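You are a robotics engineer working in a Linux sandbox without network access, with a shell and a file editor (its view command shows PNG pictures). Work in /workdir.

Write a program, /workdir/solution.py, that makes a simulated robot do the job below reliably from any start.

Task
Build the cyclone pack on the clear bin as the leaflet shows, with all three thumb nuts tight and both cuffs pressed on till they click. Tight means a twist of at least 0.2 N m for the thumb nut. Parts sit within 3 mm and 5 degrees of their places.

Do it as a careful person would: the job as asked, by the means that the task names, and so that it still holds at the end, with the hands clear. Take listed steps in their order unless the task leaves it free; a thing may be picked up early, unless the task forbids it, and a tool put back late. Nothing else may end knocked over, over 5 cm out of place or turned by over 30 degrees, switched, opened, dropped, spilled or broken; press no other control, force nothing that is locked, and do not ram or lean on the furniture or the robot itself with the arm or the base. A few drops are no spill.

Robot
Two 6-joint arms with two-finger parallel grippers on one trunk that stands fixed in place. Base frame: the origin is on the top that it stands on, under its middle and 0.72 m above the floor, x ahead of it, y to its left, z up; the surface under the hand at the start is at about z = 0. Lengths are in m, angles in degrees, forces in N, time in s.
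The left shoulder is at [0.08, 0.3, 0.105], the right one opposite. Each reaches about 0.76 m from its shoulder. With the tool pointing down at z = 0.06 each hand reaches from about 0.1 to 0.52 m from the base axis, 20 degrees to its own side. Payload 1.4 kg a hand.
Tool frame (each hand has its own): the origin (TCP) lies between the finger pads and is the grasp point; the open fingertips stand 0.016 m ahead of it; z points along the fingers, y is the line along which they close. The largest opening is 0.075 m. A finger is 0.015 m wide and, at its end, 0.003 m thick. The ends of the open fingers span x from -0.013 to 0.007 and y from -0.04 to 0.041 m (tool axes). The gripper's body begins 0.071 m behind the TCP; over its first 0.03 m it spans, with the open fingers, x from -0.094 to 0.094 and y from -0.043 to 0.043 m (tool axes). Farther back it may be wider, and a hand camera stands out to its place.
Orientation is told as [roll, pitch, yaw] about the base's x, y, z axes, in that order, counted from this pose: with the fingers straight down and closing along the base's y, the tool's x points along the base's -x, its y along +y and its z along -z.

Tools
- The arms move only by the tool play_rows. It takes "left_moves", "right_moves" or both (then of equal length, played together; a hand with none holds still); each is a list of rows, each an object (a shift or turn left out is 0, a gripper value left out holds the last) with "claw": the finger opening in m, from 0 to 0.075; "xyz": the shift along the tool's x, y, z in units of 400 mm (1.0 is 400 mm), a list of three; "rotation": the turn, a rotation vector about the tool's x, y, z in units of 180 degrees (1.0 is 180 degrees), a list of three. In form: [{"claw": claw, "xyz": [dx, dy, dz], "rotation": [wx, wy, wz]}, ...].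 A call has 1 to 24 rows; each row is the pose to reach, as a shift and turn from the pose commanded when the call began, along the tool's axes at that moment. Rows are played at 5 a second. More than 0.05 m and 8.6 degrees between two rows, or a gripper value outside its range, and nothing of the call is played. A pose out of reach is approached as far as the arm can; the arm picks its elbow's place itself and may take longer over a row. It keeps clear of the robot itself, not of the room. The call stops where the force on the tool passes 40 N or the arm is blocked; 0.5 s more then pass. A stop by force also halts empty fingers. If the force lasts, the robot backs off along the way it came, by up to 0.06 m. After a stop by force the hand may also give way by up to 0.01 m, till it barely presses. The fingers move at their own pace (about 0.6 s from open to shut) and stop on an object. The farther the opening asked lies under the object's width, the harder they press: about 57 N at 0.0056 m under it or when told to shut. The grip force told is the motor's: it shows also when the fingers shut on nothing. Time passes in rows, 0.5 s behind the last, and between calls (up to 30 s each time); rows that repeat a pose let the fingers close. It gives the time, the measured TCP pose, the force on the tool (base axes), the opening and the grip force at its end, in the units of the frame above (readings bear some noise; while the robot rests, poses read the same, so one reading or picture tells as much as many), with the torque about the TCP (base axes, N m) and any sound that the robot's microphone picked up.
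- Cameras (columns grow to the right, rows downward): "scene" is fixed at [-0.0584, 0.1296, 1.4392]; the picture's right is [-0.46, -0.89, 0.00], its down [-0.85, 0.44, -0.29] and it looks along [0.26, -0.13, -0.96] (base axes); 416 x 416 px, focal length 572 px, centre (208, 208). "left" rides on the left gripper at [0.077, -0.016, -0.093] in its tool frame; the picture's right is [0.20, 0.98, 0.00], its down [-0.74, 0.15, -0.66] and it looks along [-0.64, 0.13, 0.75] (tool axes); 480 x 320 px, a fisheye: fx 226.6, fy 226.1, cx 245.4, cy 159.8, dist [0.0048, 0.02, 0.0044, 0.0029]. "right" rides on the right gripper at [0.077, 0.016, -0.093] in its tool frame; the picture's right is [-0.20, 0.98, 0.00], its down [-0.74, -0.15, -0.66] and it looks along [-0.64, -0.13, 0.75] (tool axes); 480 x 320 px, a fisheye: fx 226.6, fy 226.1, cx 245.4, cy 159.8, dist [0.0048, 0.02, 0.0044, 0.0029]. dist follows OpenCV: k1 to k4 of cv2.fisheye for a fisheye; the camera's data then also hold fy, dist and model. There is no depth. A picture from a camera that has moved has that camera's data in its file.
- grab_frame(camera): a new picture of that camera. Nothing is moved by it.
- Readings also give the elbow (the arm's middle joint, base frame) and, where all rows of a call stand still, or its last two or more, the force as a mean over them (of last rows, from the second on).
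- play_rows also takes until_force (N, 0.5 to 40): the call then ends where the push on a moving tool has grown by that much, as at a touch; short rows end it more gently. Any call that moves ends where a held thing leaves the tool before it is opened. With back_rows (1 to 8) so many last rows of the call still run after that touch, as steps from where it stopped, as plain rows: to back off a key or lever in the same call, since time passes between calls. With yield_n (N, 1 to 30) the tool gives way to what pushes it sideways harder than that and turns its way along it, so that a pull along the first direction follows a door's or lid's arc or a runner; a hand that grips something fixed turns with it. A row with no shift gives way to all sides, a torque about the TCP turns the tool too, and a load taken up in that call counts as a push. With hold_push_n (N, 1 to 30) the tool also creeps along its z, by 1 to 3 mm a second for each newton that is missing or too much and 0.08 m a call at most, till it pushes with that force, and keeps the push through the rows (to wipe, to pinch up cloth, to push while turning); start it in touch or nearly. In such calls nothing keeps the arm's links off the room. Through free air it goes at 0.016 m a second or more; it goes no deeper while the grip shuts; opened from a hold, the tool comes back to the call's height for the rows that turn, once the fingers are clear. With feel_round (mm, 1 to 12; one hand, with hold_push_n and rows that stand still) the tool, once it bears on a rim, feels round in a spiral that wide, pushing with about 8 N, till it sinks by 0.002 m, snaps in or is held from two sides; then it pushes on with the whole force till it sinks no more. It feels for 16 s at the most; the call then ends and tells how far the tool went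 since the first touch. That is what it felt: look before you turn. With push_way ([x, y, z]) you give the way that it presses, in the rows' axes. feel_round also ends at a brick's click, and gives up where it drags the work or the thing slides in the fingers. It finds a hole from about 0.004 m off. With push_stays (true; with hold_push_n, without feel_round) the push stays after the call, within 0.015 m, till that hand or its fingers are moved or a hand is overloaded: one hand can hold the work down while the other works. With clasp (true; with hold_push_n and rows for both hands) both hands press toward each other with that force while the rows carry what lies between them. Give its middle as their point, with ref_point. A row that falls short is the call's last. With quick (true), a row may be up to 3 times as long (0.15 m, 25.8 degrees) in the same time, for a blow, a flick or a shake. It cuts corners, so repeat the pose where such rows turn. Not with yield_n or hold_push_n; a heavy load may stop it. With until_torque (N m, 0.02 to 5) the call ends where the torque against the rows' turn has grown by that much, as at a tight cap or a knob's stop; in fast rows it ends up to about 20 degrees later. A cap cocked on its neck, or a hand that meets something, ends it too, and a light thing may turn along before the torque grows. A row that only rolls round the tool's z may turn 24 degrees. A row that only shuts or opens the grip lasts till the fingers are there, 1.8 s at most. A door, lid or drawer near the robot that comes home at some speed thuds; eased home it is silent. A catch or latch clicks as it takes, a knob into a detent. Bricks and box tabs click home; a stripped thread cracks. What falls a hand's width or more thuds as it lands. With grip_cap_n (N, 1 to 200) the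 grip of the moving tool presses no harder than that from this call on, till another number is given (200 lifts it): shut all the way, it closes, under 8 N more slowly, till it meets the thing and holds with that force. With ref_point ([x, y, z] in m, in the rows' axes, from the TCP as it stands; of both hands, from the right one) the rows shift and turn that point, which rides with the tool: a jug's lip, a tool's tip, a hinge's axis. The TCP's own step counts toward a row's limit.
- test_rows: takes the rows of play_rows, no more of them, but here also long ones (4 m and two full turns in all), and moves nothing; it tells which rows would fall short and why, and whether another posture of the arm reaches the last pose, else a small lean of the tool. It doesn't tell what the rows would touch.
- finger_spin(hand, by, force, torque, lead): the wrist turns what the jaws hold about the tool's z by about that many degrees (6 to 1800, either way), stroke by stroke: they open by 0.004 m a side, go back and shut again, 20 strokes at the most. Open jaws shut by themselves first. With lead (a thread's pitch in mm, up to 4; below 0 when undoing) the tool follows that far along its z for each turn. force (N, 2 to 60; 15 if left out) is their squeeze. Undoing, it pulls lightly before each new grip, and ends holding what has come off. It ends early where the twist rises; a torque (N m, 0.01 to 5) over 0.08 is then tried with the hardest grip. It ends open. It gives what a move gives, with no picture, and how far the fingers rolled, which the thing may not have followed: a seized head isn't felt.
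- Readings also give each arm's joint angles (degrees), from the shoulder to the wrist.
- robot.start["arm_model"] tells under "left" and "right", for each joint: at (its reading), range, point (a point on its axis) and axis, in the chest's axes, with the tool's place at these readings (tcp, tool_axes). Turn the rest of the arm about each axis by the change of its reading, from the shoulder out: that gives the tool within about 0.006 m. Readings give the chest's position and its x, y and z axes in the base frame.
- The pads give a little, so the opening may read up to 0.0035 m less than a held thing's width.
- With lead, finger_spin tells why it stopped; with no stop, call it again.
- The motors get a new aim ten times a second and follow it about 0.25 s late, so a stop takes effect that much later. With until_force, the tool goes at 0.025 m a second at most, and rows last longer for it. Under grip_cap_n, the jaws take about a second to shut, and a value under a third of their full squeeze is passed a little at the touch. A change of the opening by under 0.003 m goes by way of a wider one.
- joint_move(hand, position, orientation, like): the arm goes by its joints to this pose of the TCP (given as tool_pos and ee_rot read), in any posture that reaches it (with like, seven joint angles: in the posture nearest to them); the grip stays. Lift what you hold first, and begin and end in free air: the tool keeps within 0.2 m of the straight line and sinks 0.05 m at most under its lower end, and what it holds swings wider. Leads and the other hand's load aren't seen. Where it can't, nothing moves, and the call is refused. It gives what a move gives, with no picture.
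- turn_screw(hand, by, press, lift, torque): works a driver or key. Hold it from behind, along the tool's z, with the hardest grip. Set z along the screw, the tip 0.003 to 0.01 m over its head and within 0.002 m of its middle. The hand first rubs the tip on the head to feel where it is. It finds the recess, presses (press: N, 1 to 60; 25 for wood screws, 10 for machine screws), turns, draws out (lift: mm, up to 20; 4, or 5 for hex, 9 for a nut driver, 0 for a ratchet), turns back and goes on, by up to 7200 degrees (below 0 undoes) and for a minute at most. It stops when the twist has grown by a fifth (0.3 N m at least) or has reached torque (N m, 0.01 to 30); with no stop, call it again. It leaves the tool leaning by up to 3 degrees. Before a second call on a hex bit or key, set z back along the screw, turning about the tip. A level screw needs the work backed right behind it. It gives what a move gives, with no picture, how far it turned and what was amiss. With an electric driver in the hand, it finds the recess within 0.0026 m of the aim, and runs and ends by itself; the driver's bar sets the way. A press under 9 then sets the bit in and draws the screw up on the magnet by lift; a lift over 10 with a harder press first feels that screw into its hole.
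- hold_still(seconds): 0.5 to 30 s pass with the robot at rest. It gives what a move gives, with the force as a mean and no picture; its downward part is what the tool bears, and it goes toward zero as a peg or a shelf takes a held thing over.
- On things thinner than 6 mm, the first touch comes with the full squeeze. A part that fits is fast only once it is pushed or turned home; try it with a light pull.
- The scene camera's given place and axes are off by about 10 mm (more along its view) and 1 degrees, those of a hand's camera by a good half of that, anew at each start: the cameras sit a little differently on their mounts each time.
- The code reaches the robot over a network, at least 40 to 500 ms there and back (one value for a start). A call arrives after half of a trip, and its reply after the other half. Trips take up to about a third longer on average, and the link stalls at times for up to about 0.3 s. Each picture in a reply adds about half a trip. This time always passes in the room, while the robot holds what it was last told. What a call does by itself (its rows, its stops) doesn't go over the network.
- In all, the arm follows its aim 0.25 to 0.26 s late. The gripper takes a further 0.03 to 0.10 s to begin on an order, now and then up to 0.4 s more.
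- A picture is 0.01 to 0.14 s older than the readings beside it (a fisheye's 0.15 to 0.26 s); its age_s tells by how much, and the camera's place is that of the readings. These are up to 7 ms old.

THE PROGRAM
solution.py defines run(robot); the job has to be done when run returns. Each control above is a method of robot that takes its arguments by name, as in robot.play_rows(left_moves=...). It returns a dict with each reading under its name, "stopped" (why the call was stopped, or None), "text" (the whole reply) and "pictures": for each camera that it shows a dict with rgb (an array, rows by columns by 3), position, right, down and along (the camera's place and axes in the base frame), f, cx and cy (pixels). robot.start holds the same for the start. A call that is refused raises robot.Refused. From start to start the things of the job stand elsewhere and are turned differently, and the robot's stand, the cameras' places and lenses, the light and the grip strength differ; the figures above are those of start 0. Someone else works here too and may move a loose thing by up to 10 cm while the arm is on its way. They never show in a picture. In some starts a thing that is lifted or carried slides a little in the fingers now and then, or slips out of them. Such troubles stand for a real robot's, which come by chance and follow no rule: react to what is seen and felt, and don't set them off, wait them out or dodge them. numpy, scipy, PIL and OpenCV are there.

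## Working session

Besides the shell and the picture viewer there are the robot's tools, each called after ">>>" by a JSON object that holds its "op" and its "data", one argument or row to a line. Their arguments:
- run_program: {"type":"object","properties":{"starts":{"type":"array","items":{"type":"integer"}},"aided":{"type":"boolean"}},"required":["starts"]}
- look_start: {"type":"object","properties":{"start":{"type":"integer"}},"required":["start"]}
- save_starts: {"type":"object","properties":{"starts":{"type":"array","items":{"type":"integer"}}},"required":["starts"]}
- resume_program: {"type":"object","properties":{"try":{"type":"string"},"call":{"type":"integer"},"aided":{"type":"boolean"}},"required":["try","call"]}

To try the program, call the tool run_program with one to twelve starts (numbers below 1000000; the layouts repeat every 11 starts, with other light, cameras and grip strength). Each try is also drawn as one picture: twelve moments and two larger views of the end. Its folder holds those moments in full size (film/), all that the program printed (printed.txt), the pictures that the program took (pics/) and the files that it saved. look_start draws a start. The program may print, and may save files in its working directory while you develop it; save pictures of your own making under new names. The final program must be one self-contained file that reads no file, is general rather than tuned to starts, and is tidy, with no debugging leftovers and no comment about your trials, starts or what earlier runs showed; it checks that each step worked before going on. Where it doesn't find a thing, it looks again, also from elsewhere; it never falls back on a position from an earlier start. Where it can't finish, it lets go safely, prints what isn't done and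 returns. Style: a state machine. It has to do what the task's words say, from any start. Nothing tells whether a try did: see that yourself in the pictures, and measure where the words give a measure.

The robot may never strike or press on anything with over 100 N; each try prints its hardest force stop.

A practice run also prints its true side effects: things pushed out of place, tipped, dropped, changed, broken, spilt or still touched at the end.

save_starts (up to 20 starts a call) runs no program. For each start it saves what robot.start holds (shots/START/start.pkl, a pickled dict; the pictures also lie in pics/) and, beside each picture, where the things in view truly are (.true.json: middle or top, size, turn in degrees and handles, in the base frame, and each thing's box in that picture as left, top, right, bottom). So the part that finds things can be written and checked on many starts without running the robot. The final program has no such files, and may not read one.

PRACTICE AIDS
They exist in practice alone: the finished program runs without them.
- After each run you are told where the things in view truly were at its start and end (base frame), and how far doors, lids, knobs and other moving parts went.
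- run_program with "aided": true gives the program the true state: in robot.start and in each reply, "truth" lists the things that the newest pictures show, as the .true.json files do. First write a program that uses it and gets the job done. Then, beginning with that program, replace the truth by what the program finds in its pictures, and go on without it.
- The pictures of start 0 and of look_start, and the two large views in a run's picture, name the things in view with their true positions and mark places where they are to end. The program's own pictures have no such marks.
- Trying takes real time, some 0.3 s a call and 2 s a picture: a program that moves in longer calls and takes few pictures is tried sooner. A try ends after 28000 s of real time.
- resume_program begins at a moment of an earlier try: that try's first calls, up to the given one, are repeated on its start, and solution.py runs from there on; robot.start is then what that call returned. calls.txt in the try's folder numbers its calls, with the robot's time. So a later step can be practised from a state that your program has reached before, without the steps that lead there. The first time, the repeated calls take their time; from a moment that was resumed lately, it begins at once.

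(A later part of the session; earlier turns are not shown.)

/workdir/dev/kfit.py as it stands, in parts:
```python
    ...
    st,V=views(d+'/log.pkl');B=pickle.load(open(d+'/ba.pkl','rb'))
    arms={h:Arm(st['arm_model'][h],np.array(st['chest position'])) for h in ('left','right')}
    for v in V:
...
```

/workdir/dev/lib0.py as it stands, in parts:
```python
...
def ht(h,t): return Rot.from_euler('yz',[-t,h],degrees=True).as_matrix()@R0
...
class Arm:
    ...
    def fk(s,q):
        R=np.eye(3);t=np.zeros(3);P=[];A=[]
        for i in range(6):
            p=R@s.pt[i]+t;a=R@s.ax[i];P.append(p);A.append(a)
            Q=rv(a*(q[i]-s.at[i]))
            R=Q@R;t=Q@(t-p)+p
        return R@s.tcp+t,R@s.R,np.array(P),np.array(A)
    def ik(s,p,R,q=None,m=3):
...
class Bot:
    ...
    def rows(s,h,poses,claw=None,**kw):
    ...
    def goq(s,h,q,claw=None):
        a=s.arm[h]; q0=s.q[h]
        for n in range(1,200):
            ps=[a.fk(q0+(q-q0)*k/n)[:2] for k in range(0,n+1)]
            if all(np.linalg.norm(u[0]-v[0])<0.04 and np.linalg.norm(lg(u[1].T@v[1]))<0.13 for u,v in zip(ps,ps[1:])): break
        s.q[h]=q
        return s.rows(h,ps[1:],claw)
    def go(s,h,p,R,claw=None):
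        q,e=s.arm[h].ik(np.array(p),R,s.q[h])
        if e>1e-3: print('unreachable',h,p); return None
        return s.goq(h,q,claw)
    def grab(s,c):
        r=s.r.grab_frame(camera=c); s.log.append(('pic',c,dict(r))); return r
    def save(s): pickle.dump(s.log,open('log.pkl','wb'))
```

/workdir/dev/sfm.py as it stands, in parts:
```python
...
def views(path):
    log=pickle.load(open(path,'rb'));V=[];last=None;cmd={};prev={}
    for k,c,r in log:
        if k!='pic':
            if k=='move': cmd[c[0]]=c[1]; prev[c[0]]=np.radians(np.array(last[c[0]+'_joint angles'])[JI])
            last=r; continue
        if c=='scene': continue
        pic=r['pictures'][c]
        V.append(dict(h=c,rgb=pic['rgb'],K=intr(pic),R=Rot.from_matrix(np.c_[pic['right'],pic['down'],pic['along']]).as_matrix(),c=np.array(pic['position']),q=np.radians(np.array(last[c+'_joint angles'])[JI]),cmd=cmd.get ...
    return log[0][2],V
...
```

```bash
cd /workdir; python3 - <<'EOF'
import json,numpy as np
c=json.load(open('shots/0/pics/000_scene.json'))
def bp(u,v,z):
    d=np.array(c['along'])+np.array(c['right'])*(u-208)/c['f']+np.array(c['down'])*(v-208)/c['f']
    p=np.array(c['position']);return (p+d*(z-p[2])/d[2]).round(3)
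print('tube',bp(513/3,782/3,0.04),'green',bp(610/3,731/3,.014),'yellow',bp(952/3,645/3,.014),'cone',bp(912/3,594/3,.03),'nut',bp(288/3,738/3,.01),'bin',bp(543/3,608/3,0.01),'rack',bp(755/3,622/3,0.03))
for i in range(11):
    print(set(t['foot_top_z'][0] for t in json.load(open(f'shots/{i}/pics/000_scene.true.json'))['things']),end='')
EOF
cat > dev/e2.py <<'EOF'
def handpts(sg):
    P=[[x,y,0.016] for x in(-0.013,0.007) for y in (-0.04,0.04)]+[[x,y,z] for x in (-0.094,-0.04,0.01) for y in (-0.05,0,0.05) for z in (-0.071,-0.1)]+[[-0.05,y,-0.025] for y in (-0.045,0.045)]
    P+=[[0.077+x,-0.016*sg+y,-0.093+z] for x in (-0.015,0.015) for y in (-0.015,0.015) for z in (-0.015,0.015)]+[[0.03,0,-0.11],[-0.044,0,-0.15],[-0.09,0,-0.17]]
    return np.array(P)
def run(robot):
    b=Bot(robot); rng=np.random.default_rng(1)
    T=[(t['name'],np.array(t['centre']),t['size']) for t in robot.start['truth']]
    T+=[('green',np.array([0.247,0.003,0.014]),[0.033,0.033,0.028]),('yellow',np.array([0.195,-0.305,0.014]),[0.033,0.033,0.028]),('inlet',np.array([0.305,0.0,0.03]),[0.04,0.04,0.06]),('bin',np.array([0.385,0,0.065]),[0.15,0.15,0.135]),('rack',np.array([0.29,-0.15,0.02]),[0.14,0.14,0.04]),('pole',np.array([0,0,0.2]),[0.12,0.12,0.8]),('b',np.array([0.06,0.3,0.1]),[0.14,0.14,0.4]),('b',np.array([0.06,-0.3,0.1]),[0.14,0.14,0.4])]
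    C=np.array([t[1] for t in T]);RR=np.array([t[2][0]/2 for t in T])+0.03;H=np.array([t[1][2]+t[2][2]/2 for t in T])+0.022
    def free(p,R,sg):
        P=p+handpts(sg)@R.T
        if P[:,2].min()<0.03 or ((P[:,0]>0.56)&(P[:,1]>-0.15)).any(): return False
        return not ((np.linalg.norm(P[:,None,:2]-C[None,:,:2],axis=2)<RR)&(P[:,2:]<H)).any()
    seen=set()
    for h,sg in (('left',1),('right',-1)):
        a=b.arm[h]
        b.go(h,[0.3,0.3*sg,0.2],ht(0,25)); home=b.q[h].copy()
        for name,c,size in T[:-4]:
            if name in seen or (c[1]>=0)!=(sg>0): continue
            seen.add(name)
            for lo,hi in ((5,28),(35,55),(62,90)):
                cand=[]
                for k in range(6000):
                    hd=rng.uniform(-180,180); t=rng.uniform(-40,65); R=ht(hd,t)
                    d=np.array([-0.64,0.13*sg,0.75])+rng.uniform(0,0.55)*np.array([0.74,0,0.66]); d=R@d/np.linalg.norm(d)
                    if not lo<np.degrees(np.arcsin(-d[2]))<hi: continue
                    D=rng.uniform(max(0.07,size[0]*1.0),0.22); p=c-d*D-R@np.array([0.077,-0.016*sg,-0.093])
                    if free(p,R,sg): cand.append((D,p,R,hd))
                cand.sort(key=lambda x:x[0])
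                for D,p,R,hd in cand[:150]:
                    az=np.degrees(np.arctan2(p[1]-0.3*sg,p[0]-0.06)); j6=((hd-az+180)%360-180)*sg
                    if abs(j6)>125: continue
                    q,e=a.ik(p,R,np.radians([-az*sg,30,70,60,90,np.clip(j6,-110,110)]))
                    if e>1e-4 or q[1]<-0.7: continue
                    qu,e=a.ik(p+[0,0,0.07],R,q)
                    if e>1e-4: qu=q
                    if all(free(*a.fk(u+(v-u)*k)[:2],sg) for u,v in ((home,qu),(qu,q)) for k in np.linspace(0,1,25)):
                        b.goq(h,qu);b.goq(h,q);time.sleep(0.3);b.grab(h);print(name,lo,round(D,3));b.goq(h,qu);b.goq(h,home);break
    # the hands look at each other
    b.go('left',[0.33,0.05,0.22],ht(-30,35))
    for p,hd,t in (([0.33,-0.12,0.24],80,45),([0.25,-0.1,0.24],60,45)):
        b.go('right',p,ht(hd,t));time.sleep(0.3);b.grab('right')
    for cl in (0.05,0.03,0.015,0.0):
        b.rows('left',[b.cmd['left']]*4,claw=cl);b.rows('right',[b.cmd['right']]*4,claw=cl);b.grab('left');b.grab('right')
    b.save()
EOF
cat dev/lib0.py dev/e2.py > solution.py
```

```text
tube [0.241 0.08  0.04 ] green [ 0.248 -0.014  0.014] yellow [ 0.181 -0.312  0.014] cone [ 0.234 -0.3    0.03 ] nut [0.369 0.233 0.01 ] bin [ 0.374 -0.013  0.01 ] rack [ 0.273 -0.167  0.03 ]
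{0.0}{0.0}{0.0}{0.0}{0.0}{0.0}{0.0}{0.0}{0.0}{0.0}{0.0}
```

>>> {"op": "run_program", "data": {
  "starts": [0],
  "aided": true
}}

```text
start 0: the program ran to its end; ended at 367 s after 198 calls; force stops 0; side effects: none; picture: runs/005_start0/film.png
truly, at the start (base frame, m): red dust tube middle [0.243, 0.09, 0.039], turned -56.0 degrees; mesh shroud middle [0.147, 0.116, 0.026], turned 93.0 degrees; black cone carrier middle [0.256, 0.241, 0.022], turned -174.0 degrees; purple cone middle [0.373, -0.118, 0.022], turned 17.0 degrees; purple cone middle [0.137, -0.222, 0.022], turned 64.0 degrees; purple cone middle [0.243, -0.34, 0.022], turned 123.0 degrees; purple cone middle [0.189, -0.209, 0.022], turned 9.0 degrees; purple cone middle [0.237, -0.285, 0.022], turned 178.0 degrees; purple cone middle [0.487, -0.354, 0.022], turned -19.0 degrees; orange gasket middle [0.476, 0.255, 0.008], turned -90.0 degrees; grey vortex plate middle [0.416, -0.245, 0.018], turned -90.0 degrees; white pleated filter middle [0.15, -0.078, 0.016], turned 153.0 degrees; blue foam sleeve middle [0.131, 0.013, 0.016], turned 73.0 degrees; purple filter lid middle [0.571, -0.216, 0.03], turned 86.0 degrees; thumb nut middle [0.334, 0.092, 0.008], turned 107.0 degrees; thumb nut middle [0.53, -0.003, 0.008], turned -124.0 degrees
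truly, at the end (base frame, m): red dust tube middle [0.243, 0.09, 0.039], turned -56.0 degrees; mesh shroud middle [0.147, 0.116, 0.026], turned 93.0 degrees; black cone carrier middle [0.256, 0.241, 0.022], turned -174.0 degrees; purple cone middle [0.373, -0.118, 0.022], turned 17.0 degrees; purple cone middle [0.137, -0.222, 0.022], turned 64.0 degrees; purple cone middle [0.243, -0.34, 0.022], turned 123.0 degrees; purple cone middle [0.189, -0.209, 0.022], turned 9.0 degrees; purple cone middle [0.237, -0.285, 0.022], turned 178.0 degrees; purple cone middle [0.487, -0.354, 0.022], turned -19.0 degrees; orange gasket middle [0.476, 0.255, 0.008], turned -90.0 degrees; grey vortex plate middle [0.416, -0.245, 0.018], turned -90.0 degrees; white pleated filter middle [0.15, -0.078, 0.016], turned 153.0 degrees; blue foam sleeve middle [0.131, 0.013, 0.016], turned 73.0 degrees; purple filter lid middle [0.571, -0.216, 0.03], turned 86.0 degrees; thumb nut middle [0.334, 0.092, 0.008], turned 107.0 degrees; thumb nut middle [0.53, -0.003, 0.008], turned -124.0 degrees
red dust tube 5 0.177
red dust tube 35 0.099
red dust tube 62 0.157
mesh shroud 5 0.154
mesh shroud 35 0.156
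mesh shroud 62 0.161
black cone carrier 5 0.176
black cone carrier 35 0.147
black cone carrier 62 0.154
orange gasket 5 0.14
orange gasket 35 0.139
orange gasket 62 0.138
blue foam sleeve 5 0.186
blue foam sleeve 35 0.182
blue foam sleeve 62 0.171
thumb nut 35 0.217
thumb nut 62 0.166
green 35 0.18
inlet 5 0.189
inlet 35 0.212
inlet 62 0.213
bin 35 0.206
purple cone 5 0.157
purple cone 35 0.17
purple cone 62 0.159
grey vortex plate 5 0.14
grey vortex plate 35 0.138
grey vortex plate 62 0.151
white pleated filter 5 0.169
white pleated filter 35 0.128
white pleated filter 62 0.136
purple filter lid 5 0.147
purple filter lid 35 0.155
purple filter lid 62 0.184
yellow 62 0.172
```

```bash
cd /workdir; cat runs/005_start0/printed.txt | tr '\n' ';'; ls runs/005_start0/pics/*png | wc -l
```

```text
red dust tube 5 0.177;red dust tube 35 0.099;red dust tube 62 0.157;mesh shroud 5 0.154;mesh shroud 35 0.156;mesh shroud 62 0.161;black cone carrier 5 0.176;black cone carrier 35 0.147;black cone carrier 62 0.154;orange gasket 5 0.14;orange gasket 35 0.139;orange gasket 62 0.138;blue foam sleeve 5 0.186;blue foam sleeve 35 0.182;blue foam sleeve 62 0.171;thumb nut 35 0.217;thumb nut 62 0.166;green 35 0.18;inlet 5 0.189;inlet 35 0.212;inlet 62 0.213;bin 35 0.206;purple cone 5 0.157;purple cone 35 0.17;purple cone 62 0.159;grey vortex plate 5 0.14;grey vortex plate 35 0.138;grey vortex plate 62 0.151;white pleated filter 5 0.169;white pleated filter 35 0.128;white pleated filter 62 0.136;purple filter lid 5 0.147;purple filter lid 35 0.155;purple filter lid 62 0.184;yellow 62 0.172;48
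```

```bash
mkdir -p /workdir/src; cd /workdir; cat > src/a_base.py <<'EOF'
"""Builds the cyclone pack on the clear bin with two arms and their hand cameras."""
import math
import time

import cv2
import numpy as np
import scipy.sparse as sparse
from scipy.spatial.transform import Rotation

cv2.setNumThreads(1)

HANDS = ("left", "right")
SIDE = {"left": 1, "right": -1}
JOINTS = [0, 1, 3, 4, 5, 6]
TOOL_DOWN = np.diag([-1.0, 1.0, -1.0])
UP = np.array([0.0, 0.0, 1.0])
MM = 0.001


# ---------------------------------------------------------------- geometry

def norm(v):
    return math.sqrt(float(np.dot(v, v)))


def wrap(degrees):
    return (degrees + 180.0) % 360.0 - 180.0


def turn(vector):
    """Rotation matrix of a rotation vector."""
    angle = norm(vector)
    if angle < 1e-12:
        return np.eye(3)
    x, y, z = np.asarray(vector) / angle
    c, s = math.cos(angle), math.sin(angle)
    d = 1 - c
    return np.array([[c + x * x * d, x * y * d - z * s, x * z * d + y * s],
                     [x * y * d + z * s, c + y * y * d, y * z * d - x * s],
                     [x * z * d - y * s, y * z * d + x * s, c + z * z * d]])


def turn_vector(R):
    """Rotation vector of a rotation matrix."""
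    v = 0.5 * np.array([R[2, 1] - R[1, 2], R[0, 2] - R[2, 0], R[1, 0] - R[0, 1]])
    s, c = norm(v), 0.5 * (R[0, 0] + R[1, 1] + R[2, 2] - 1)
    if c < -0.9:
        return Rotation.from_matrix(R).as_rotvec()
    return v if s < 1e-9 else v * (math.atan2(s, c) / s)


def yaw_turn(degrees):
    return turn(UP * math.radians(degrees))


def pose(position=(0, 0, 0), R=None):
    T = np.eye(4)
    T[:3, 3] = position
    if R is not None:
        T[:3, :3] = R
    return T


def inverse(T):
    return pose(-T[:3, :3].T @ T[:3, 3], T[:3, :3].T)


def apply(T, points):
    return np.asarray(points) @ T[:3, :3].T + T[:3, 3]


def shifted(T, shift):
    return pose(T[:3, 3] + shift, T[:3, :3])


def nudged(T, step):
    """T moved by step[:3] and turned about its own origin by step[3:] (outer axes)."""
    return pose(T[:3, 3] + step[:3], turn(step[3:]) @ T[:3, :3])


def gap(A, B):
    """The step that nudges A onto B."""
    return np.concatenate([B[:3, 3] - A[:3, 3], turn_vector(B[:3, :3] @ A[:3, :3].T)])


def yaw_of(T):
    return math.degrees(math.atan2(T[1, 0] - T[0, 1], T[0, 0] + T[1, 1]))


def lean_of(T):
    return math.degrees(math.acos(min(1.0, max(-1.0, T[2, 2]))))


def tool_axes(heading, tilt):
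    """Fingers leaning by tilt towards heading, closing along a level line."""
    return yaw_turn(heading) @ turn([0, -math.radians(tilt), 0]) @ TOOL_DOWN


def read_pose(reply, hand):
    R = Rotation.from_euler("xyz", reply[hand + "_ee_rot"], degrees=True).as_matrix()
    return pose(reply[hand + "_tool_pos"], R @ TOOL_DOWN)


def read_joints(reply, hand):
    return np.radians(np.array(reply[hand + "_joint angles"], float)[JOINTS])


def cross_rows(a, b):
    return a[..., [1, 2, 0]] * b[..., [2, 0, 1]] - a[..., [2, 0, 1]] * b[..., [1, 2, 0]]


# ---------------------------------------------------------------- arm model

class Chain:
    """Kinematics of one arm and the errors between its readings and its true pose.

    The errors are: joint offsets (6), camera mount (6), sag of joints 2 to 4 (3), lens (4).
    """

    ERROR_MEAN = np.r_[np.zeros(12), np.radians([0.045, 0.09, 0.2]), 0.5, 0.4, 0.0, 0.0]
    ERROR_SPREAD = np.r_[np.radians([2, 1, 1.5, 3, 3, 4]), [7 * MM] * 3, np.radians([0.5] * 3),
                         np.radians([0.03, 0.06, 0.12]), 0.4, 0.4, 0.6, 0.6]
    PLAY = np.radians([0.12, 0.0, 0.0, 0.0, 0.05, 0.03])

    def __init__(self, model, chest):
        self.zero = np.radians(np.array(model["at"])[JOINTS])
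        self.limits = np.radians(np.array(model["range"])[JOINTS])
        self.points = np.array(model["point"])[JOINTS] + chest
        axes = np.array(model["axis"])[JOINTS]
        self.axes = axes / np.linalg.norm(axes, axis=1)[:, None]
        R = Rotation.from_matrix(np.array(model["tool_axes"]).T).as_matrix()
        self.tool = pose(np.array(model["tcp"]) + chest, R)
        self.errors = self.ERROR_MEAN.copy()

    def frames(self, q):
        """Tool pose, and a point on and the direction of each joint axis."""
        R, t = np.eye(3), np.zeros(3)
        points, axes = np.empty((6, 3)), np.empty((6, 3))
        for i in range(6):
            points[i] = R @ self.points[i] + t
            axes[i] = R @ self.axes[i]
            Q = turn(axes[i] * (q[i] - self.zero[i]))
            R, t = Q @ R, Q @ (t - points[i]) + points[i]
        return pose(t, R) @ self.tool, points, axes

    def forward(self, q):
        return self.frames(q)[0]

    def jacobian(self, q):
        T, points, axes = self.frames(q)
        return T, np.vstack([cross_rows(axes, T[:3, 3] - points).T, axes.T])

    def guess(self, T):
        """Joint angles to begin the search for T with."""
        wrist = apply(T, [-0.044, 0, -0.165]) - self.points[0]
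        bearing = math.atan2(wrist[1], wrist[0])
        heading = math.atan2(-T[0, 1], T[1, 1])
        side = -self.axes[0, 2]
        roll = math.radians(wrap(math.degrees(heading - bearing))) * side
        return np.array([-side * bearing, 0.4, 1.3, 1.0, 1.57, min(1.9, max(-1.9, roll))])

    def solve(self, T, seed=None, margin=3.0):
        """Joint angles that put the tool at T, or None."""
        low = self.limits[:, 0] + math.radians(margin)
        high = self.limits[:, 1] - math.radians(margin)
        low[2] = max(low[2], math.radians(14))
        q = np.clip(self.guess(T) if seed is None else seed, low, high)
        weight = np.array([1, 1, 1, 0.2, 0.2, 0.2])
        before = np.inf
        for step in range(30):
            now, J = self.jacobian(q)
            error = gap(now, T) * weight
            size = norm(error)
            if size < 5e-6:
                return q
            if step > 5 and size > 0.95 * before:
                break
            before = size
            J = J * weight[:, None]
            move = J.T @ np.linalg.solve(J @ J.T + 1e-6 * np.eye(6), error)
            q = np.clip(q + move * min(1.0, 0.5 / np.abs(move).max()), low, high)
        return None

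    def weight_torque(self, q):
        """Torque of the arm's own weight on each joint."""
        T, p, axes = self.frames(q)
        centres = [(p[1] + p[2]) / 2, (p[2] + p[3]) / 2, (p[3] + p[4]) / 2, p[5],
                   apply(T, [-0.04, 0, -0.09])]
        torque = np.zeros(6)
        for link, (mass, centre) in enumerate(zip((1.2, 0.9, 0.4, 0.4, 0.6), centres)):
            lever = centre - p[:link + 2]
            a = axes[:link + 2]
            torque[:link + 2] += 9.81 * mass * (a[:, 1] * lever[:, 0] - a[:, 0] * lever[:, 1])
        return torque

    def joint_error(self, q, drift=0.0):
        """True minus read joint angles; drift tells which way each joint moved last."""
        error = self.errors[:6] - self.PLAY * drift
        error[1:4] += self.errors[12:15] * self.weight_torque(q)[1:4]
        return error

    def correction(self, q, drift):
        """The transform that takes a read pose of the hand to its true pose."""
        return self.forward(q + self.joint_error(q, drift)) @ inverse(self.forward(q))

    def mount(self):
        return pose(self.errors[6:9], turn(self.errors[9:12]))


# ---------------------------------------------------------------- cameras

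class View:
    """A hand camera's picture with its calibrated pose."""

    def __init__(self, picture, hand, chain, q, drift, opening):
        self.rgb = np.asarray(picture["rgb"])
        self.hand, self.chain, self.q, self.drift, self.opening = hand, chain, q, drift, opening
        axes = np.c_[picture["right"], picture["down"], picture["along"]]
        self.read = pose(picture["position"], Rotation.from_matrix(axes).as_matrix())
        self.told = np.array([picture["f"], picture["fy"], picture["cx"], picture["cy"]], float)
        self.dist = np.array(picture["dist"], float)
        self.recalibrate()

    def recalibrate(self):
        self.T = self.chain.correction(self.q, self.drift) @ self.read @ self.chain.mount()
        self.lens = self.told + self.chain.errors[15:19]

    def bend(self, angle):
        k, a = self.dist, angle * angle
        return angle * (1 + a * (k[0] + a * (k[1] + a * (k[2] + a * k[3]))))

    def pixels_of(self, X):
        """Pixels of points given in the camera's frame."""
        r = np.hypot(X[..., 0], X[..., 1]) + 1e-12
        scale = self.bend(np.arctan2(r, X[..., 2])) / r
        return X[..., :2] * scale[..., None] * self.lens[:2] + self.lens[2:]

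    def project(self, points):
        return self.pixels_of((np.asarray(points) - self.T[:3, 3]) @ self.T[:3, :3])

    def bearings(self, pixels):
        """Unit rays of pixels in the camera's frame."""
        xy = (np.asarray(pixels, float) - self.lens[2:]) / self.lens[:2]
        r = np.hypot(xy[..., 0], xy[..., 1]) + 1e-12
        table = np.linspace(0, 1.5, 600)
        angle = np.interp(r, self.bend(table), table)
        return np.concatenate([xy * (np.sin(angle) / r)[..., None], np.cos(angle)[..., None]], -1)

    def rays(self, pixels):
        return self.bearings(pixels) @ self.T[:3, :3].T

    def on_plane(self, pixels, height):
        ray = self.rays(pixels)
        return self.T[:3, 3] + ray * ((height - self.T[2, 3]) / ray[..., 2])[..., None]
EOF
cat > src/b_calib.py <<'EOF'


# ---------------------------------------------------------------- self-calibration

def feature_tracks(views, masks):
    """Picture points that show the same spot of the room in three or more views."""
    sift = cv2.SIFT_create(nfeatures=700, contrastThreshold=0.02)
    found = []
    for view in views:
        grey = cv2.cvtColor(view.rgb, cv2.COLOR_RGB2GRAY)
        keys, codes = sift.detectAndCompute(grey, masks[view.hand])
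        if codes is None:
            keys, codes = [], np.ones((0, 128), np.float32)
        pixels = np.array([k.pt for k in keys]).reshape(-1, 2) - 0.25
        found.append((pixels, np.sqrt(codes / codes.sum(1, keepdims=True)), view.bearings(pixels)))
    parent = {}

    def root(item):
        while parent.setdefault(item, item) != item:
            parent[item] = parent[parent[item]]
            item = parent[item]
        return item

    for i, (_, codes_i, rays_i) in enumerate(found):
        for j, (_, codes_j, rays_j) in enumerate(found[:i]):
            if min(len(codes_i), len(codes_j)) < 20 or views[i].T[:3, 2] @ views[j].T[:3, 2] < 0.1:
                continue
            distance = 2 - 2 * codes_i @ codes_j.T
            rows = np.arange(len(distance))
            best = distance.argmin(1)
            mutual = distance.argmin(0)[best] == rows
            first = distance[rows, best]
            distance[rows, best] = 9
            a = rows[mutual & (first < 0.6 * distance.min(1))]
            b = best[a]
            if len(a) < 15:
                continue
            _, inlier = cv2.findEssentialMat(rays_i[a, :2] / rays_i[a, 2:], rays_j[b, :2] / rays_j[b, 2:],
                                             np.eye(3), cv2.USAC_FAST, 0.99, 0.006, 200)
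            if inlier is not None and inlier.sum() >= 14:
                for x, y in zip(a[inlier[:, 0] > 0], b[inlier[:, 0] > 0]):
                    parent[root((i, x))] = root((j, y))
    groups = {}
    for item in list(parent):
        groups.setdefault(root(item), []).append(item)
    return [[(i, found[i][0][k]) for i, k in group] for group in groups.values()
            if len(group) >= 3 and len({i for i, _ in group}) == len(group)]


def calibrate(views, masks):
    """Bundle adjustment of both arms' errors; returns the median pixel error and the track count."""
    tracks = feature_tracks(views, masks)
    if len(tracks) < 60:
        return np.inf, len(tracks)
    view_of = np.array([i for track in tracks for i, _ in track])
    point_of = np.array([k for k, track in enumerate(tracks) for _ in track])
    seen = np.array([pixel for track in tracks for _, pixel in track])
    members = [np.flatnonzero(view_of == i) for i in range(len(views))]
    chains = {view.hand: view.chain for view in views}
    count, width = len(views), len(Chain.ERROR_MEAN)
    offset = {hand: 6 * count + width * k for k, hand in enumerate(chains)}
    slack = np.zeros((count, 6))

    rays = np.empty((len(seen), 3))
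    for view, rows in zip(views, members):
        rays[rows] = view.rays(seen[rows])
    eyes = np.array([view.T[:3, 3] for view in views])[view_of]
    across = np.eye(3) - rays[:, :, None] * rays[:, None, :]
    A, b = np.zeros((len(tracks), 3, 3)), np.zeros((len(tracks), 3))
    np.add.at(A, point_of, across + 0.005 * np.eye(3))
    np.add.at(b, point_of, np.einsum("nij,nj->ni", across, eyes) + 0.005 * (eyes + 0.4 * rays))
    points = np.linalg.solve(A, b[..., None])[..., 0]

    for step in range(26):
        residual = np.empty((len(seen), 2))
        by_point, by_view = np.empty((len(seen), 2, 3)), np.empty((len(seen), 2, 10))
        link = np.zeros((10 * count, 6 * count + width * len(chains)))
        for i, (view, rows) in enumerate(zip(views, members)):
            view.recalibrate()
            view.T = nudged(view.T, slack[i])
            P = points[point_of[rows]]
            pixels = view.project(P)
            residual[rows] = pixels - seen[rows]
            slope = np.stack([(view.project(P + e) - pixels) * 1e6 for e in np.eye(3) * 1e-6], -1)
            by_point[rows] = slope
            by_view[rows, :, :3] = -slope
            by_view[rows, :, 3:6] = cross_rows(slope, (P - view.T[:3, 3])[:, None, :])
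            by_view[rows, :, 6:8] = ((pixels - view.lens[2:]) / view.lens[:2])[:, :, None] * np.eye(2)
            by_view[rows, :, 8:] = np.eye(2)
            _, pivots, axes = view.chain.frames(view.q + view.chain.joint_error(view.q))
            joints = np.vstack([cross_rows(axes, view.T[:3, 3] - pivots).T, axes.T])
            block = link[10 * i:10 * i + 10, offset[view.hand]:offset[view.hand] + width]
            block[:6, :6] = joints
            block[:3, 6:9] = block[3:6, 9:12] = view.T[:3, :3]
            block[:6, 12:15] = joints[:, 1:4] * view.chain.weight_torque(view.q)[1:4]
            block[6:, 15:] = np.eye(4)
            link[10 * i:10 * i + 6, 6 * i:6 * i + 6] = np.eye(6)
        scale = max(0.5, 20 * 0.8 ** step)
        weight = 1 / np.sqrt(scale ** 2 + (residual ** 2).sum(1))
        order = np.arange(len(seen) + 1)
        Jv = sparse.bsr_matrix((by_view * weight[:, None, None], view_of, order),
                               shape=(2 * len(seen), 10 * count)).tocsr()
        Jp = sparse.bsr_matrix((by_point * weight[:, None, None], point_of, order),
                               shape=(2 * len(seen), 3 * len(tracks))).tocsr()
        r = (residual * weight[:, None]).ravel()
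        D = np.tile(100 * np.eye(3), (len(tracks), 1, 1))
        np.add.at(D, point_of, np.einsum("nki,nkj,n->nij", by_point, by_point, weight ** 2))
        D_inverse = sparse.bsr_matrix((np.linalg.inv(D), np.arange(len(tracks)),
                                       np.arange(len(tracks) + 1))).tocsr()
        B = Jv.T @ Jp
        BD = B @ D_inverse
        prior = np.r_[np.tile([0.3 * MM] * 3 + [0.001] * 3, count),
                      np.tile(Chain.ERROR_SPREAD, len(chains))] ** -2.0
        state = np.concatenate([slack.ravel()] + [c.errors - Chain.ERROR_MEAN for c in chains.values()])
        H = link.T @ (Jv.T @ Jv - BD @ B.T).toarray() @ link + np.diag(prior)
        change = -np.linalg.solve(H, link.T @ (Jv.T @ r - BD @ (Jp.T @ r)) + prior * state)
        points -= (D_inverse @ (Jp.T @ r + B.T @ (link @ change))).reshape(-1, 3)
        slack += change[:6 * count].reshape(count, 6)
        for hand, chain in chains.items():
            chain.errors += change[offset[hand]:offset[hand] + width]
    for view, own in zip(views, slack):
        view.recalibrate()
        view.T = nudged(view.T, own)
    return float(np.median(np.linalg.norm(residual, axis=1))), len(tracks)
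EOF
cat > dev/dv.py <<'EOF'
import os,glob,pickle,sys
os.environ['OPENBLAS_NUM_THREADS']='1'
for f in sorted(glob.glob('/workdir/src/*.py')): exec(compile(open(f).read(),f,'exec'),globals())
np.set_printoptions(suppress=True,linewidth=200)
def oldviews(path,chains=None):
    log=pickle.load(open(path,'rb'));st=log[0][2]
    chains=chains or {h:Chain(st['arm_model'][h],np.array(st['chest position'])) for h in HANDS}
    V=[];last=st;dr={h:np.zeros(6) for h in HANDS}
    for k,c,r in log:
        if k!='pic':
            for h in HANDS:
                d=read_joints(r,h)-read_joints(last,h); dr[h]=np.where(abs(d)>0.004,np.sign(d),dr[h])
            last=r;continue
        if c!='scene': V.append(View(r['pictures'][c],c,chains[c],read_joints(last,c),dr[c],last[c+'_opening'])); V[-1].tool=read_pose(last,c)
    return st,chains,V
def oldmasks(V):
    masks={}
    for h in HANDS:
        g=np.array([cv2.cvtColor(v.rgb,cv2.COLOR_RGB2GRAY) for v in V if v.hand==h])
        masks[h]=cv2.erode((np.percentile(g,85,axis=0)>95).astype(np.uint8),np.ones((9,9),np.uint8))
    return masks
class Crop:
    """upright pinhole crop around a point"""
    def __init__(s,v,c,half,n=400):
        s.v=v;s.c=np.array(c,float);e=v.T[:3,3];s.D=norm(s.c-e);z=(s.c-e)/s.D;x=np.cross(z,UP);x/=norm(x);y=np.cross(z,x)
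        s.R=np.c_[x,y,z];s.n=n;s.k=n/2/half
        g=(np.arange(n)-n/2+0.5)/s.k;P=s.c+g[None,:,None]*x+g[:,None,None]*y
        uv=v.project(P).astype(np.float32);s.im=cv2.remap(v.rgb[:,:,::-1],uv[...,0],uv[...,1],cv2.INTER_CUBIC)
        s.el=np.degrees(np.arcsin(-z[2]))
    def px(s,P):
        X=(np.asarray(P)-s.v.T[:3,3])@s.R;return X[...,:2]/X[...,2:]*s.D*s.k+s.n/2-0.5
    def dots(s,P,col=(0,255,0),r=0):
        for u in s.px(P).reshape(-1,2):
            if abs(u).max()<5000: cv2.circle(s.im,(int(round(u[0])),int(round(u[1]))),r,col,-1)
    def gamma(s,g): s.im=(255*(s.im/255.)**g).astype(np.uint8)
    def text(s,t): cv2.putText(s.im,t,(3,14),0,0.45,(0,255,255),1)
def sheet(ims,cols,out='/workdir/v/a.png'):
    ims=list(ims);H=max(i.shape[0] for i in ims);W=max(i.shape[1] for i in ims)
    ims=[cv2.copyMakeBorder(i,0,H-i.shape[0],0,W-i.shape[1],0) for i in ims]
    while len(ims)%cols: ims.append(ims[0]*0)
    cv2.imwrite(out,np.vstack([np.hstack(ims[i:i+cols]) for i in range(0,len(ims),cols)]))
EOF
cat > dev/c1.py <<'EOF'
from dv import *
st,ch,V=oldviews('runs/004_start0/log.pkl');_,_,W=oldviews('runs/005_start0/log.pkl',ch)
m=oldmasks(V);V=V+W
t=time.process_time();print(calibrate(V,m),time.process_time()-t)
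for h in HANDS:
    e=ch[h].errors;print(np.degrees(e[:6]).round(2),(e[6:9]*1e3).round(1),np.degrees(e[9:15]).round(2),e[15:].round(2))
S=[]
for v in V:
    T=v.T;v.recalibrate();S.append(gap(v.T,T));v.T=T
print(np.std(S,0)*[1e3,1e3,1e3,57,57,57])
pickle.dump((st,V),open('dev/v0.pkl','wb'))
names="tube tube tube shroud shroud shroud carrier carrier carrier gasket gasket gasket sleeve sleeve sleeve nut nut green inlet inlet inlet bin cone cone cone plate plate plate filter filter filter lid lid lid yellow".split()
tr={}
for t in st['truth']: tr.setdefault(t['name'].split()[-1],(t['centre'],max(t['size'])))
tr.update(green=([0.25,-0.005,0.014],0.04),yellow=([0.185,-0.3,0.014],0.04),inlet=([0.305,0,0.03],0.07),bin=([0.38,0,0.06],0.16))
ims=[]
for n,v in zip(names,V[44:]):
    c=Crop(v,tr[n][0],tr[n][1]*0.62+0.004,330);c.gamma(0.7);c.dots([tr[n][0]],r=2);c.text(f'{n} {c.el:.0f}');ims.append(c.im)
sheet(ims,6)
EOF
PYTHONPATH=dev python3 dev/c1.py
```

```text
Traceback (most recent call last):
  File "/workdir/dev/c1.py", line 1, in <module>
    from dv import *
  File "/workdir/dev/dv.py", line 3, in <module>
    for f in sorted(glob.glob('/workdir/src/*.py')): exec(compile(open(f).read(),f,'exec'),globals())
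                                                     ~~~~^^^^^^^^^^^^^^^^^^^^^^^^^^^^^^^^^^^^^^^^^^^^
  File "/workdir/src/a_base.py", line 5, in <module>
    import cv2
ModuleNotFoundError: No module named 'cv2'
```

View /workdir/v/a.png

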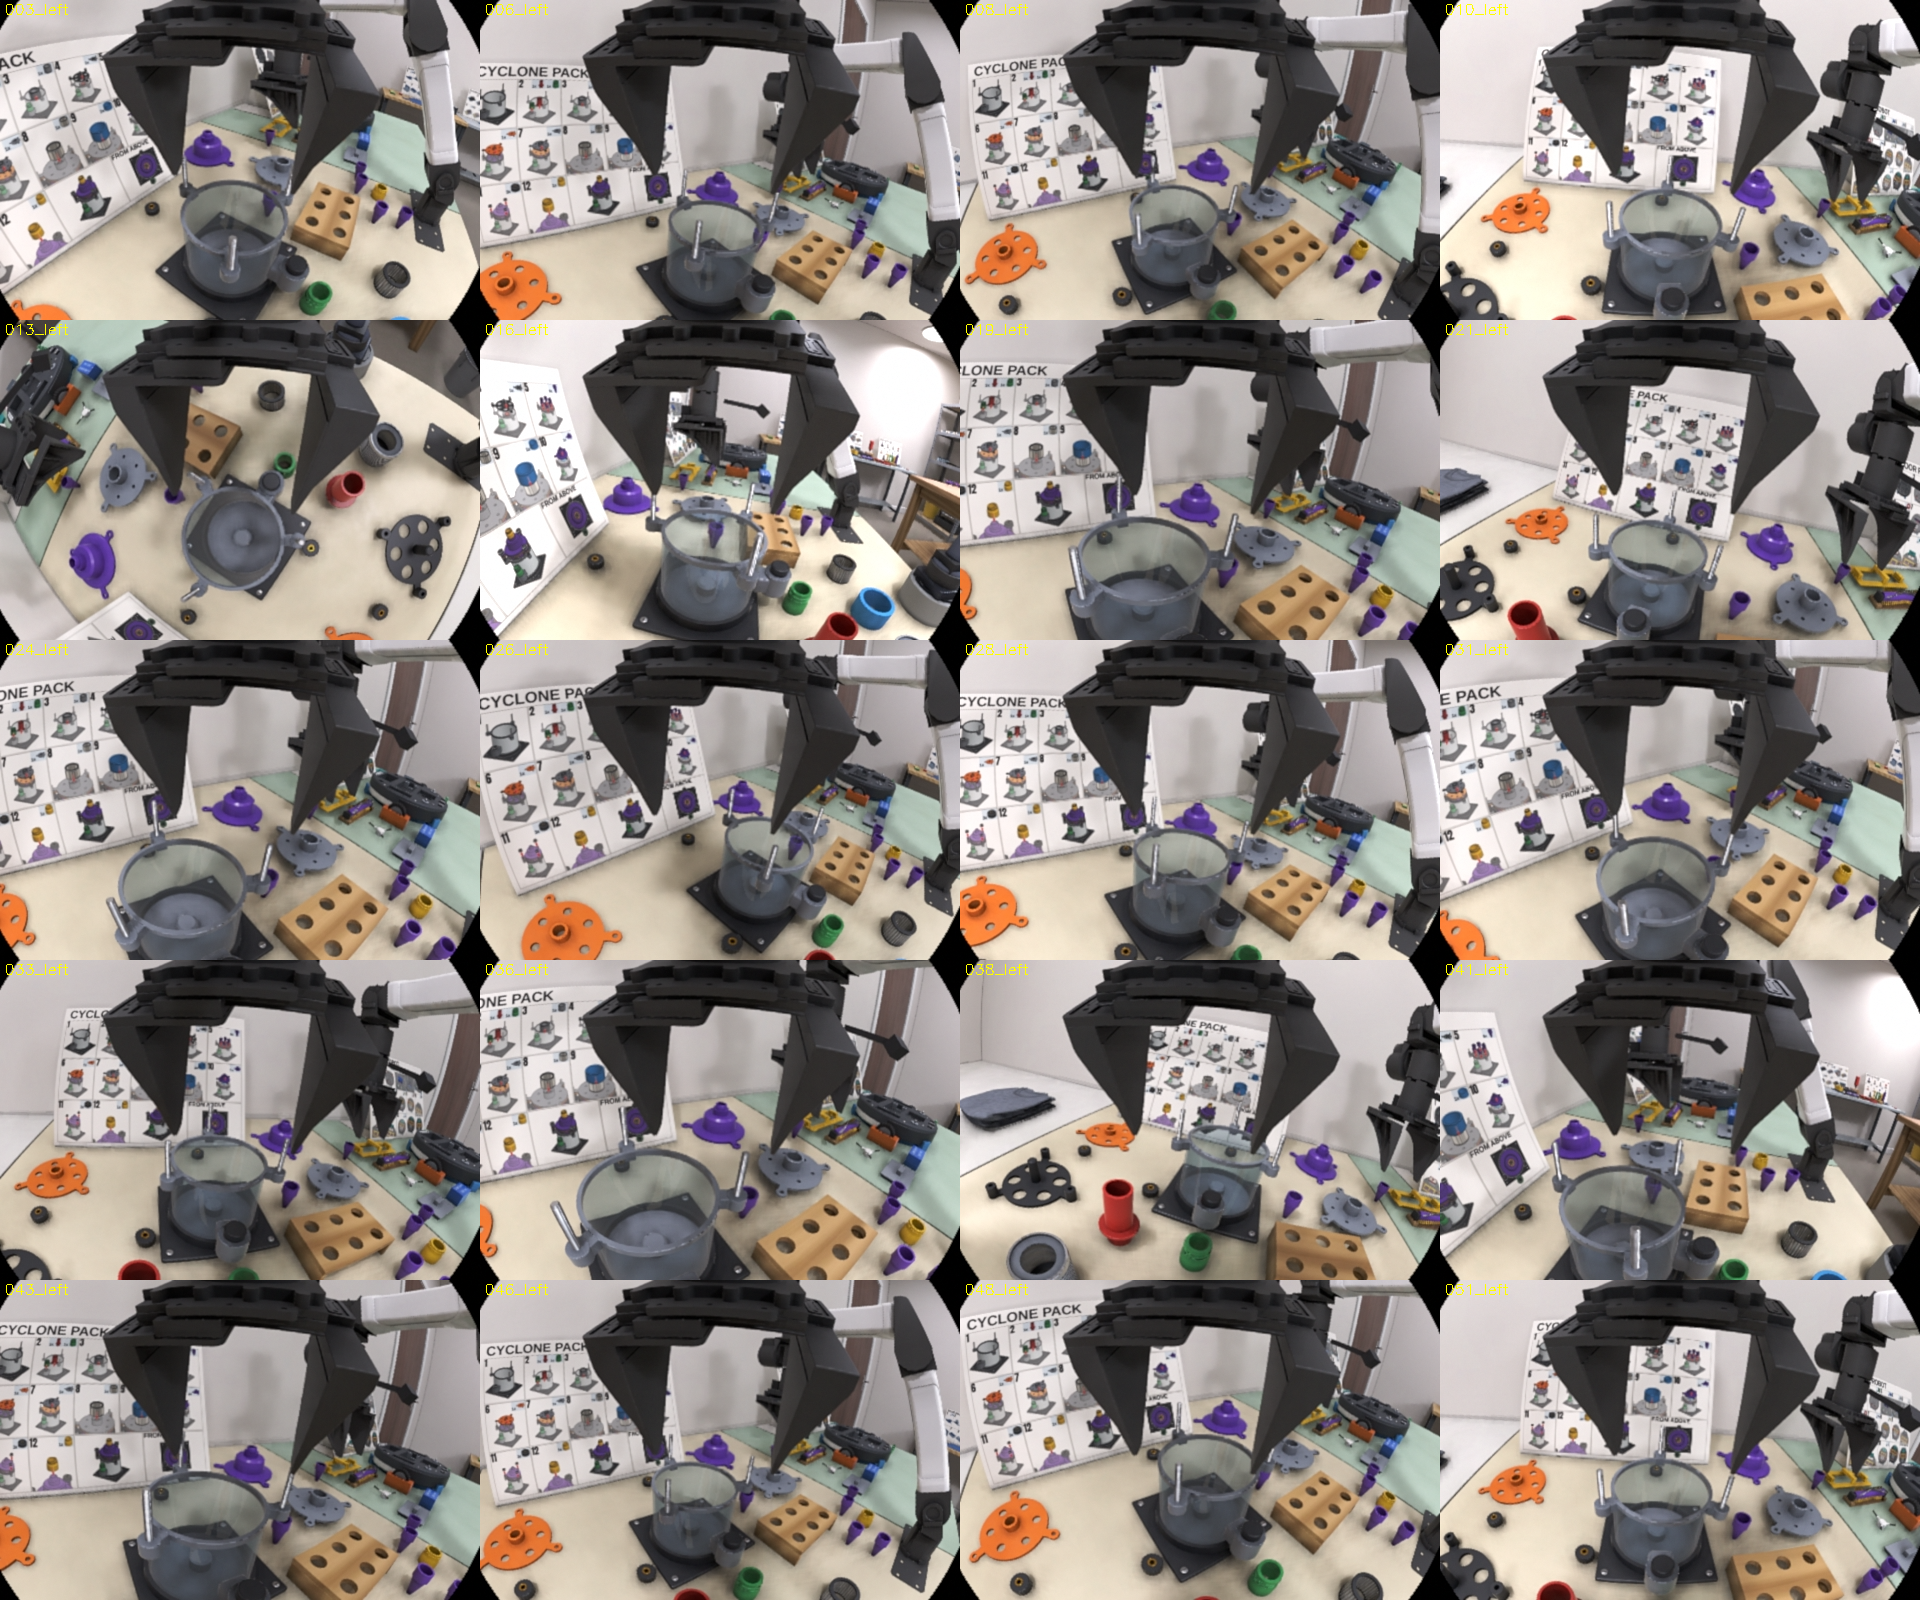

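```bash
cd /workdir; python3 dev/c1.py
```

```text
(0.23006547229836155, 1941) 38.854552807
[ 1.25 -0.23 -0.85 -0.72  0.06  6.11] [ -1.7   1.6 -14. ] [-0.35  0.24  0.1   0.06  0.1   0.07] [ 0.24 -0.41 -0.63  0.19]
[-2.33 -0.66  0.21  2.65 -2.14  0.8 ] [-5.6  6.3 -1. ] [ 0.18 -0.08  0.    0.08 -0.01  0.11] [ 0.62  0.18 -1.12  0.48]
[0.2343809  0.20262828 0.15034467 0.03855236 0.03943275 0.05738657]
```

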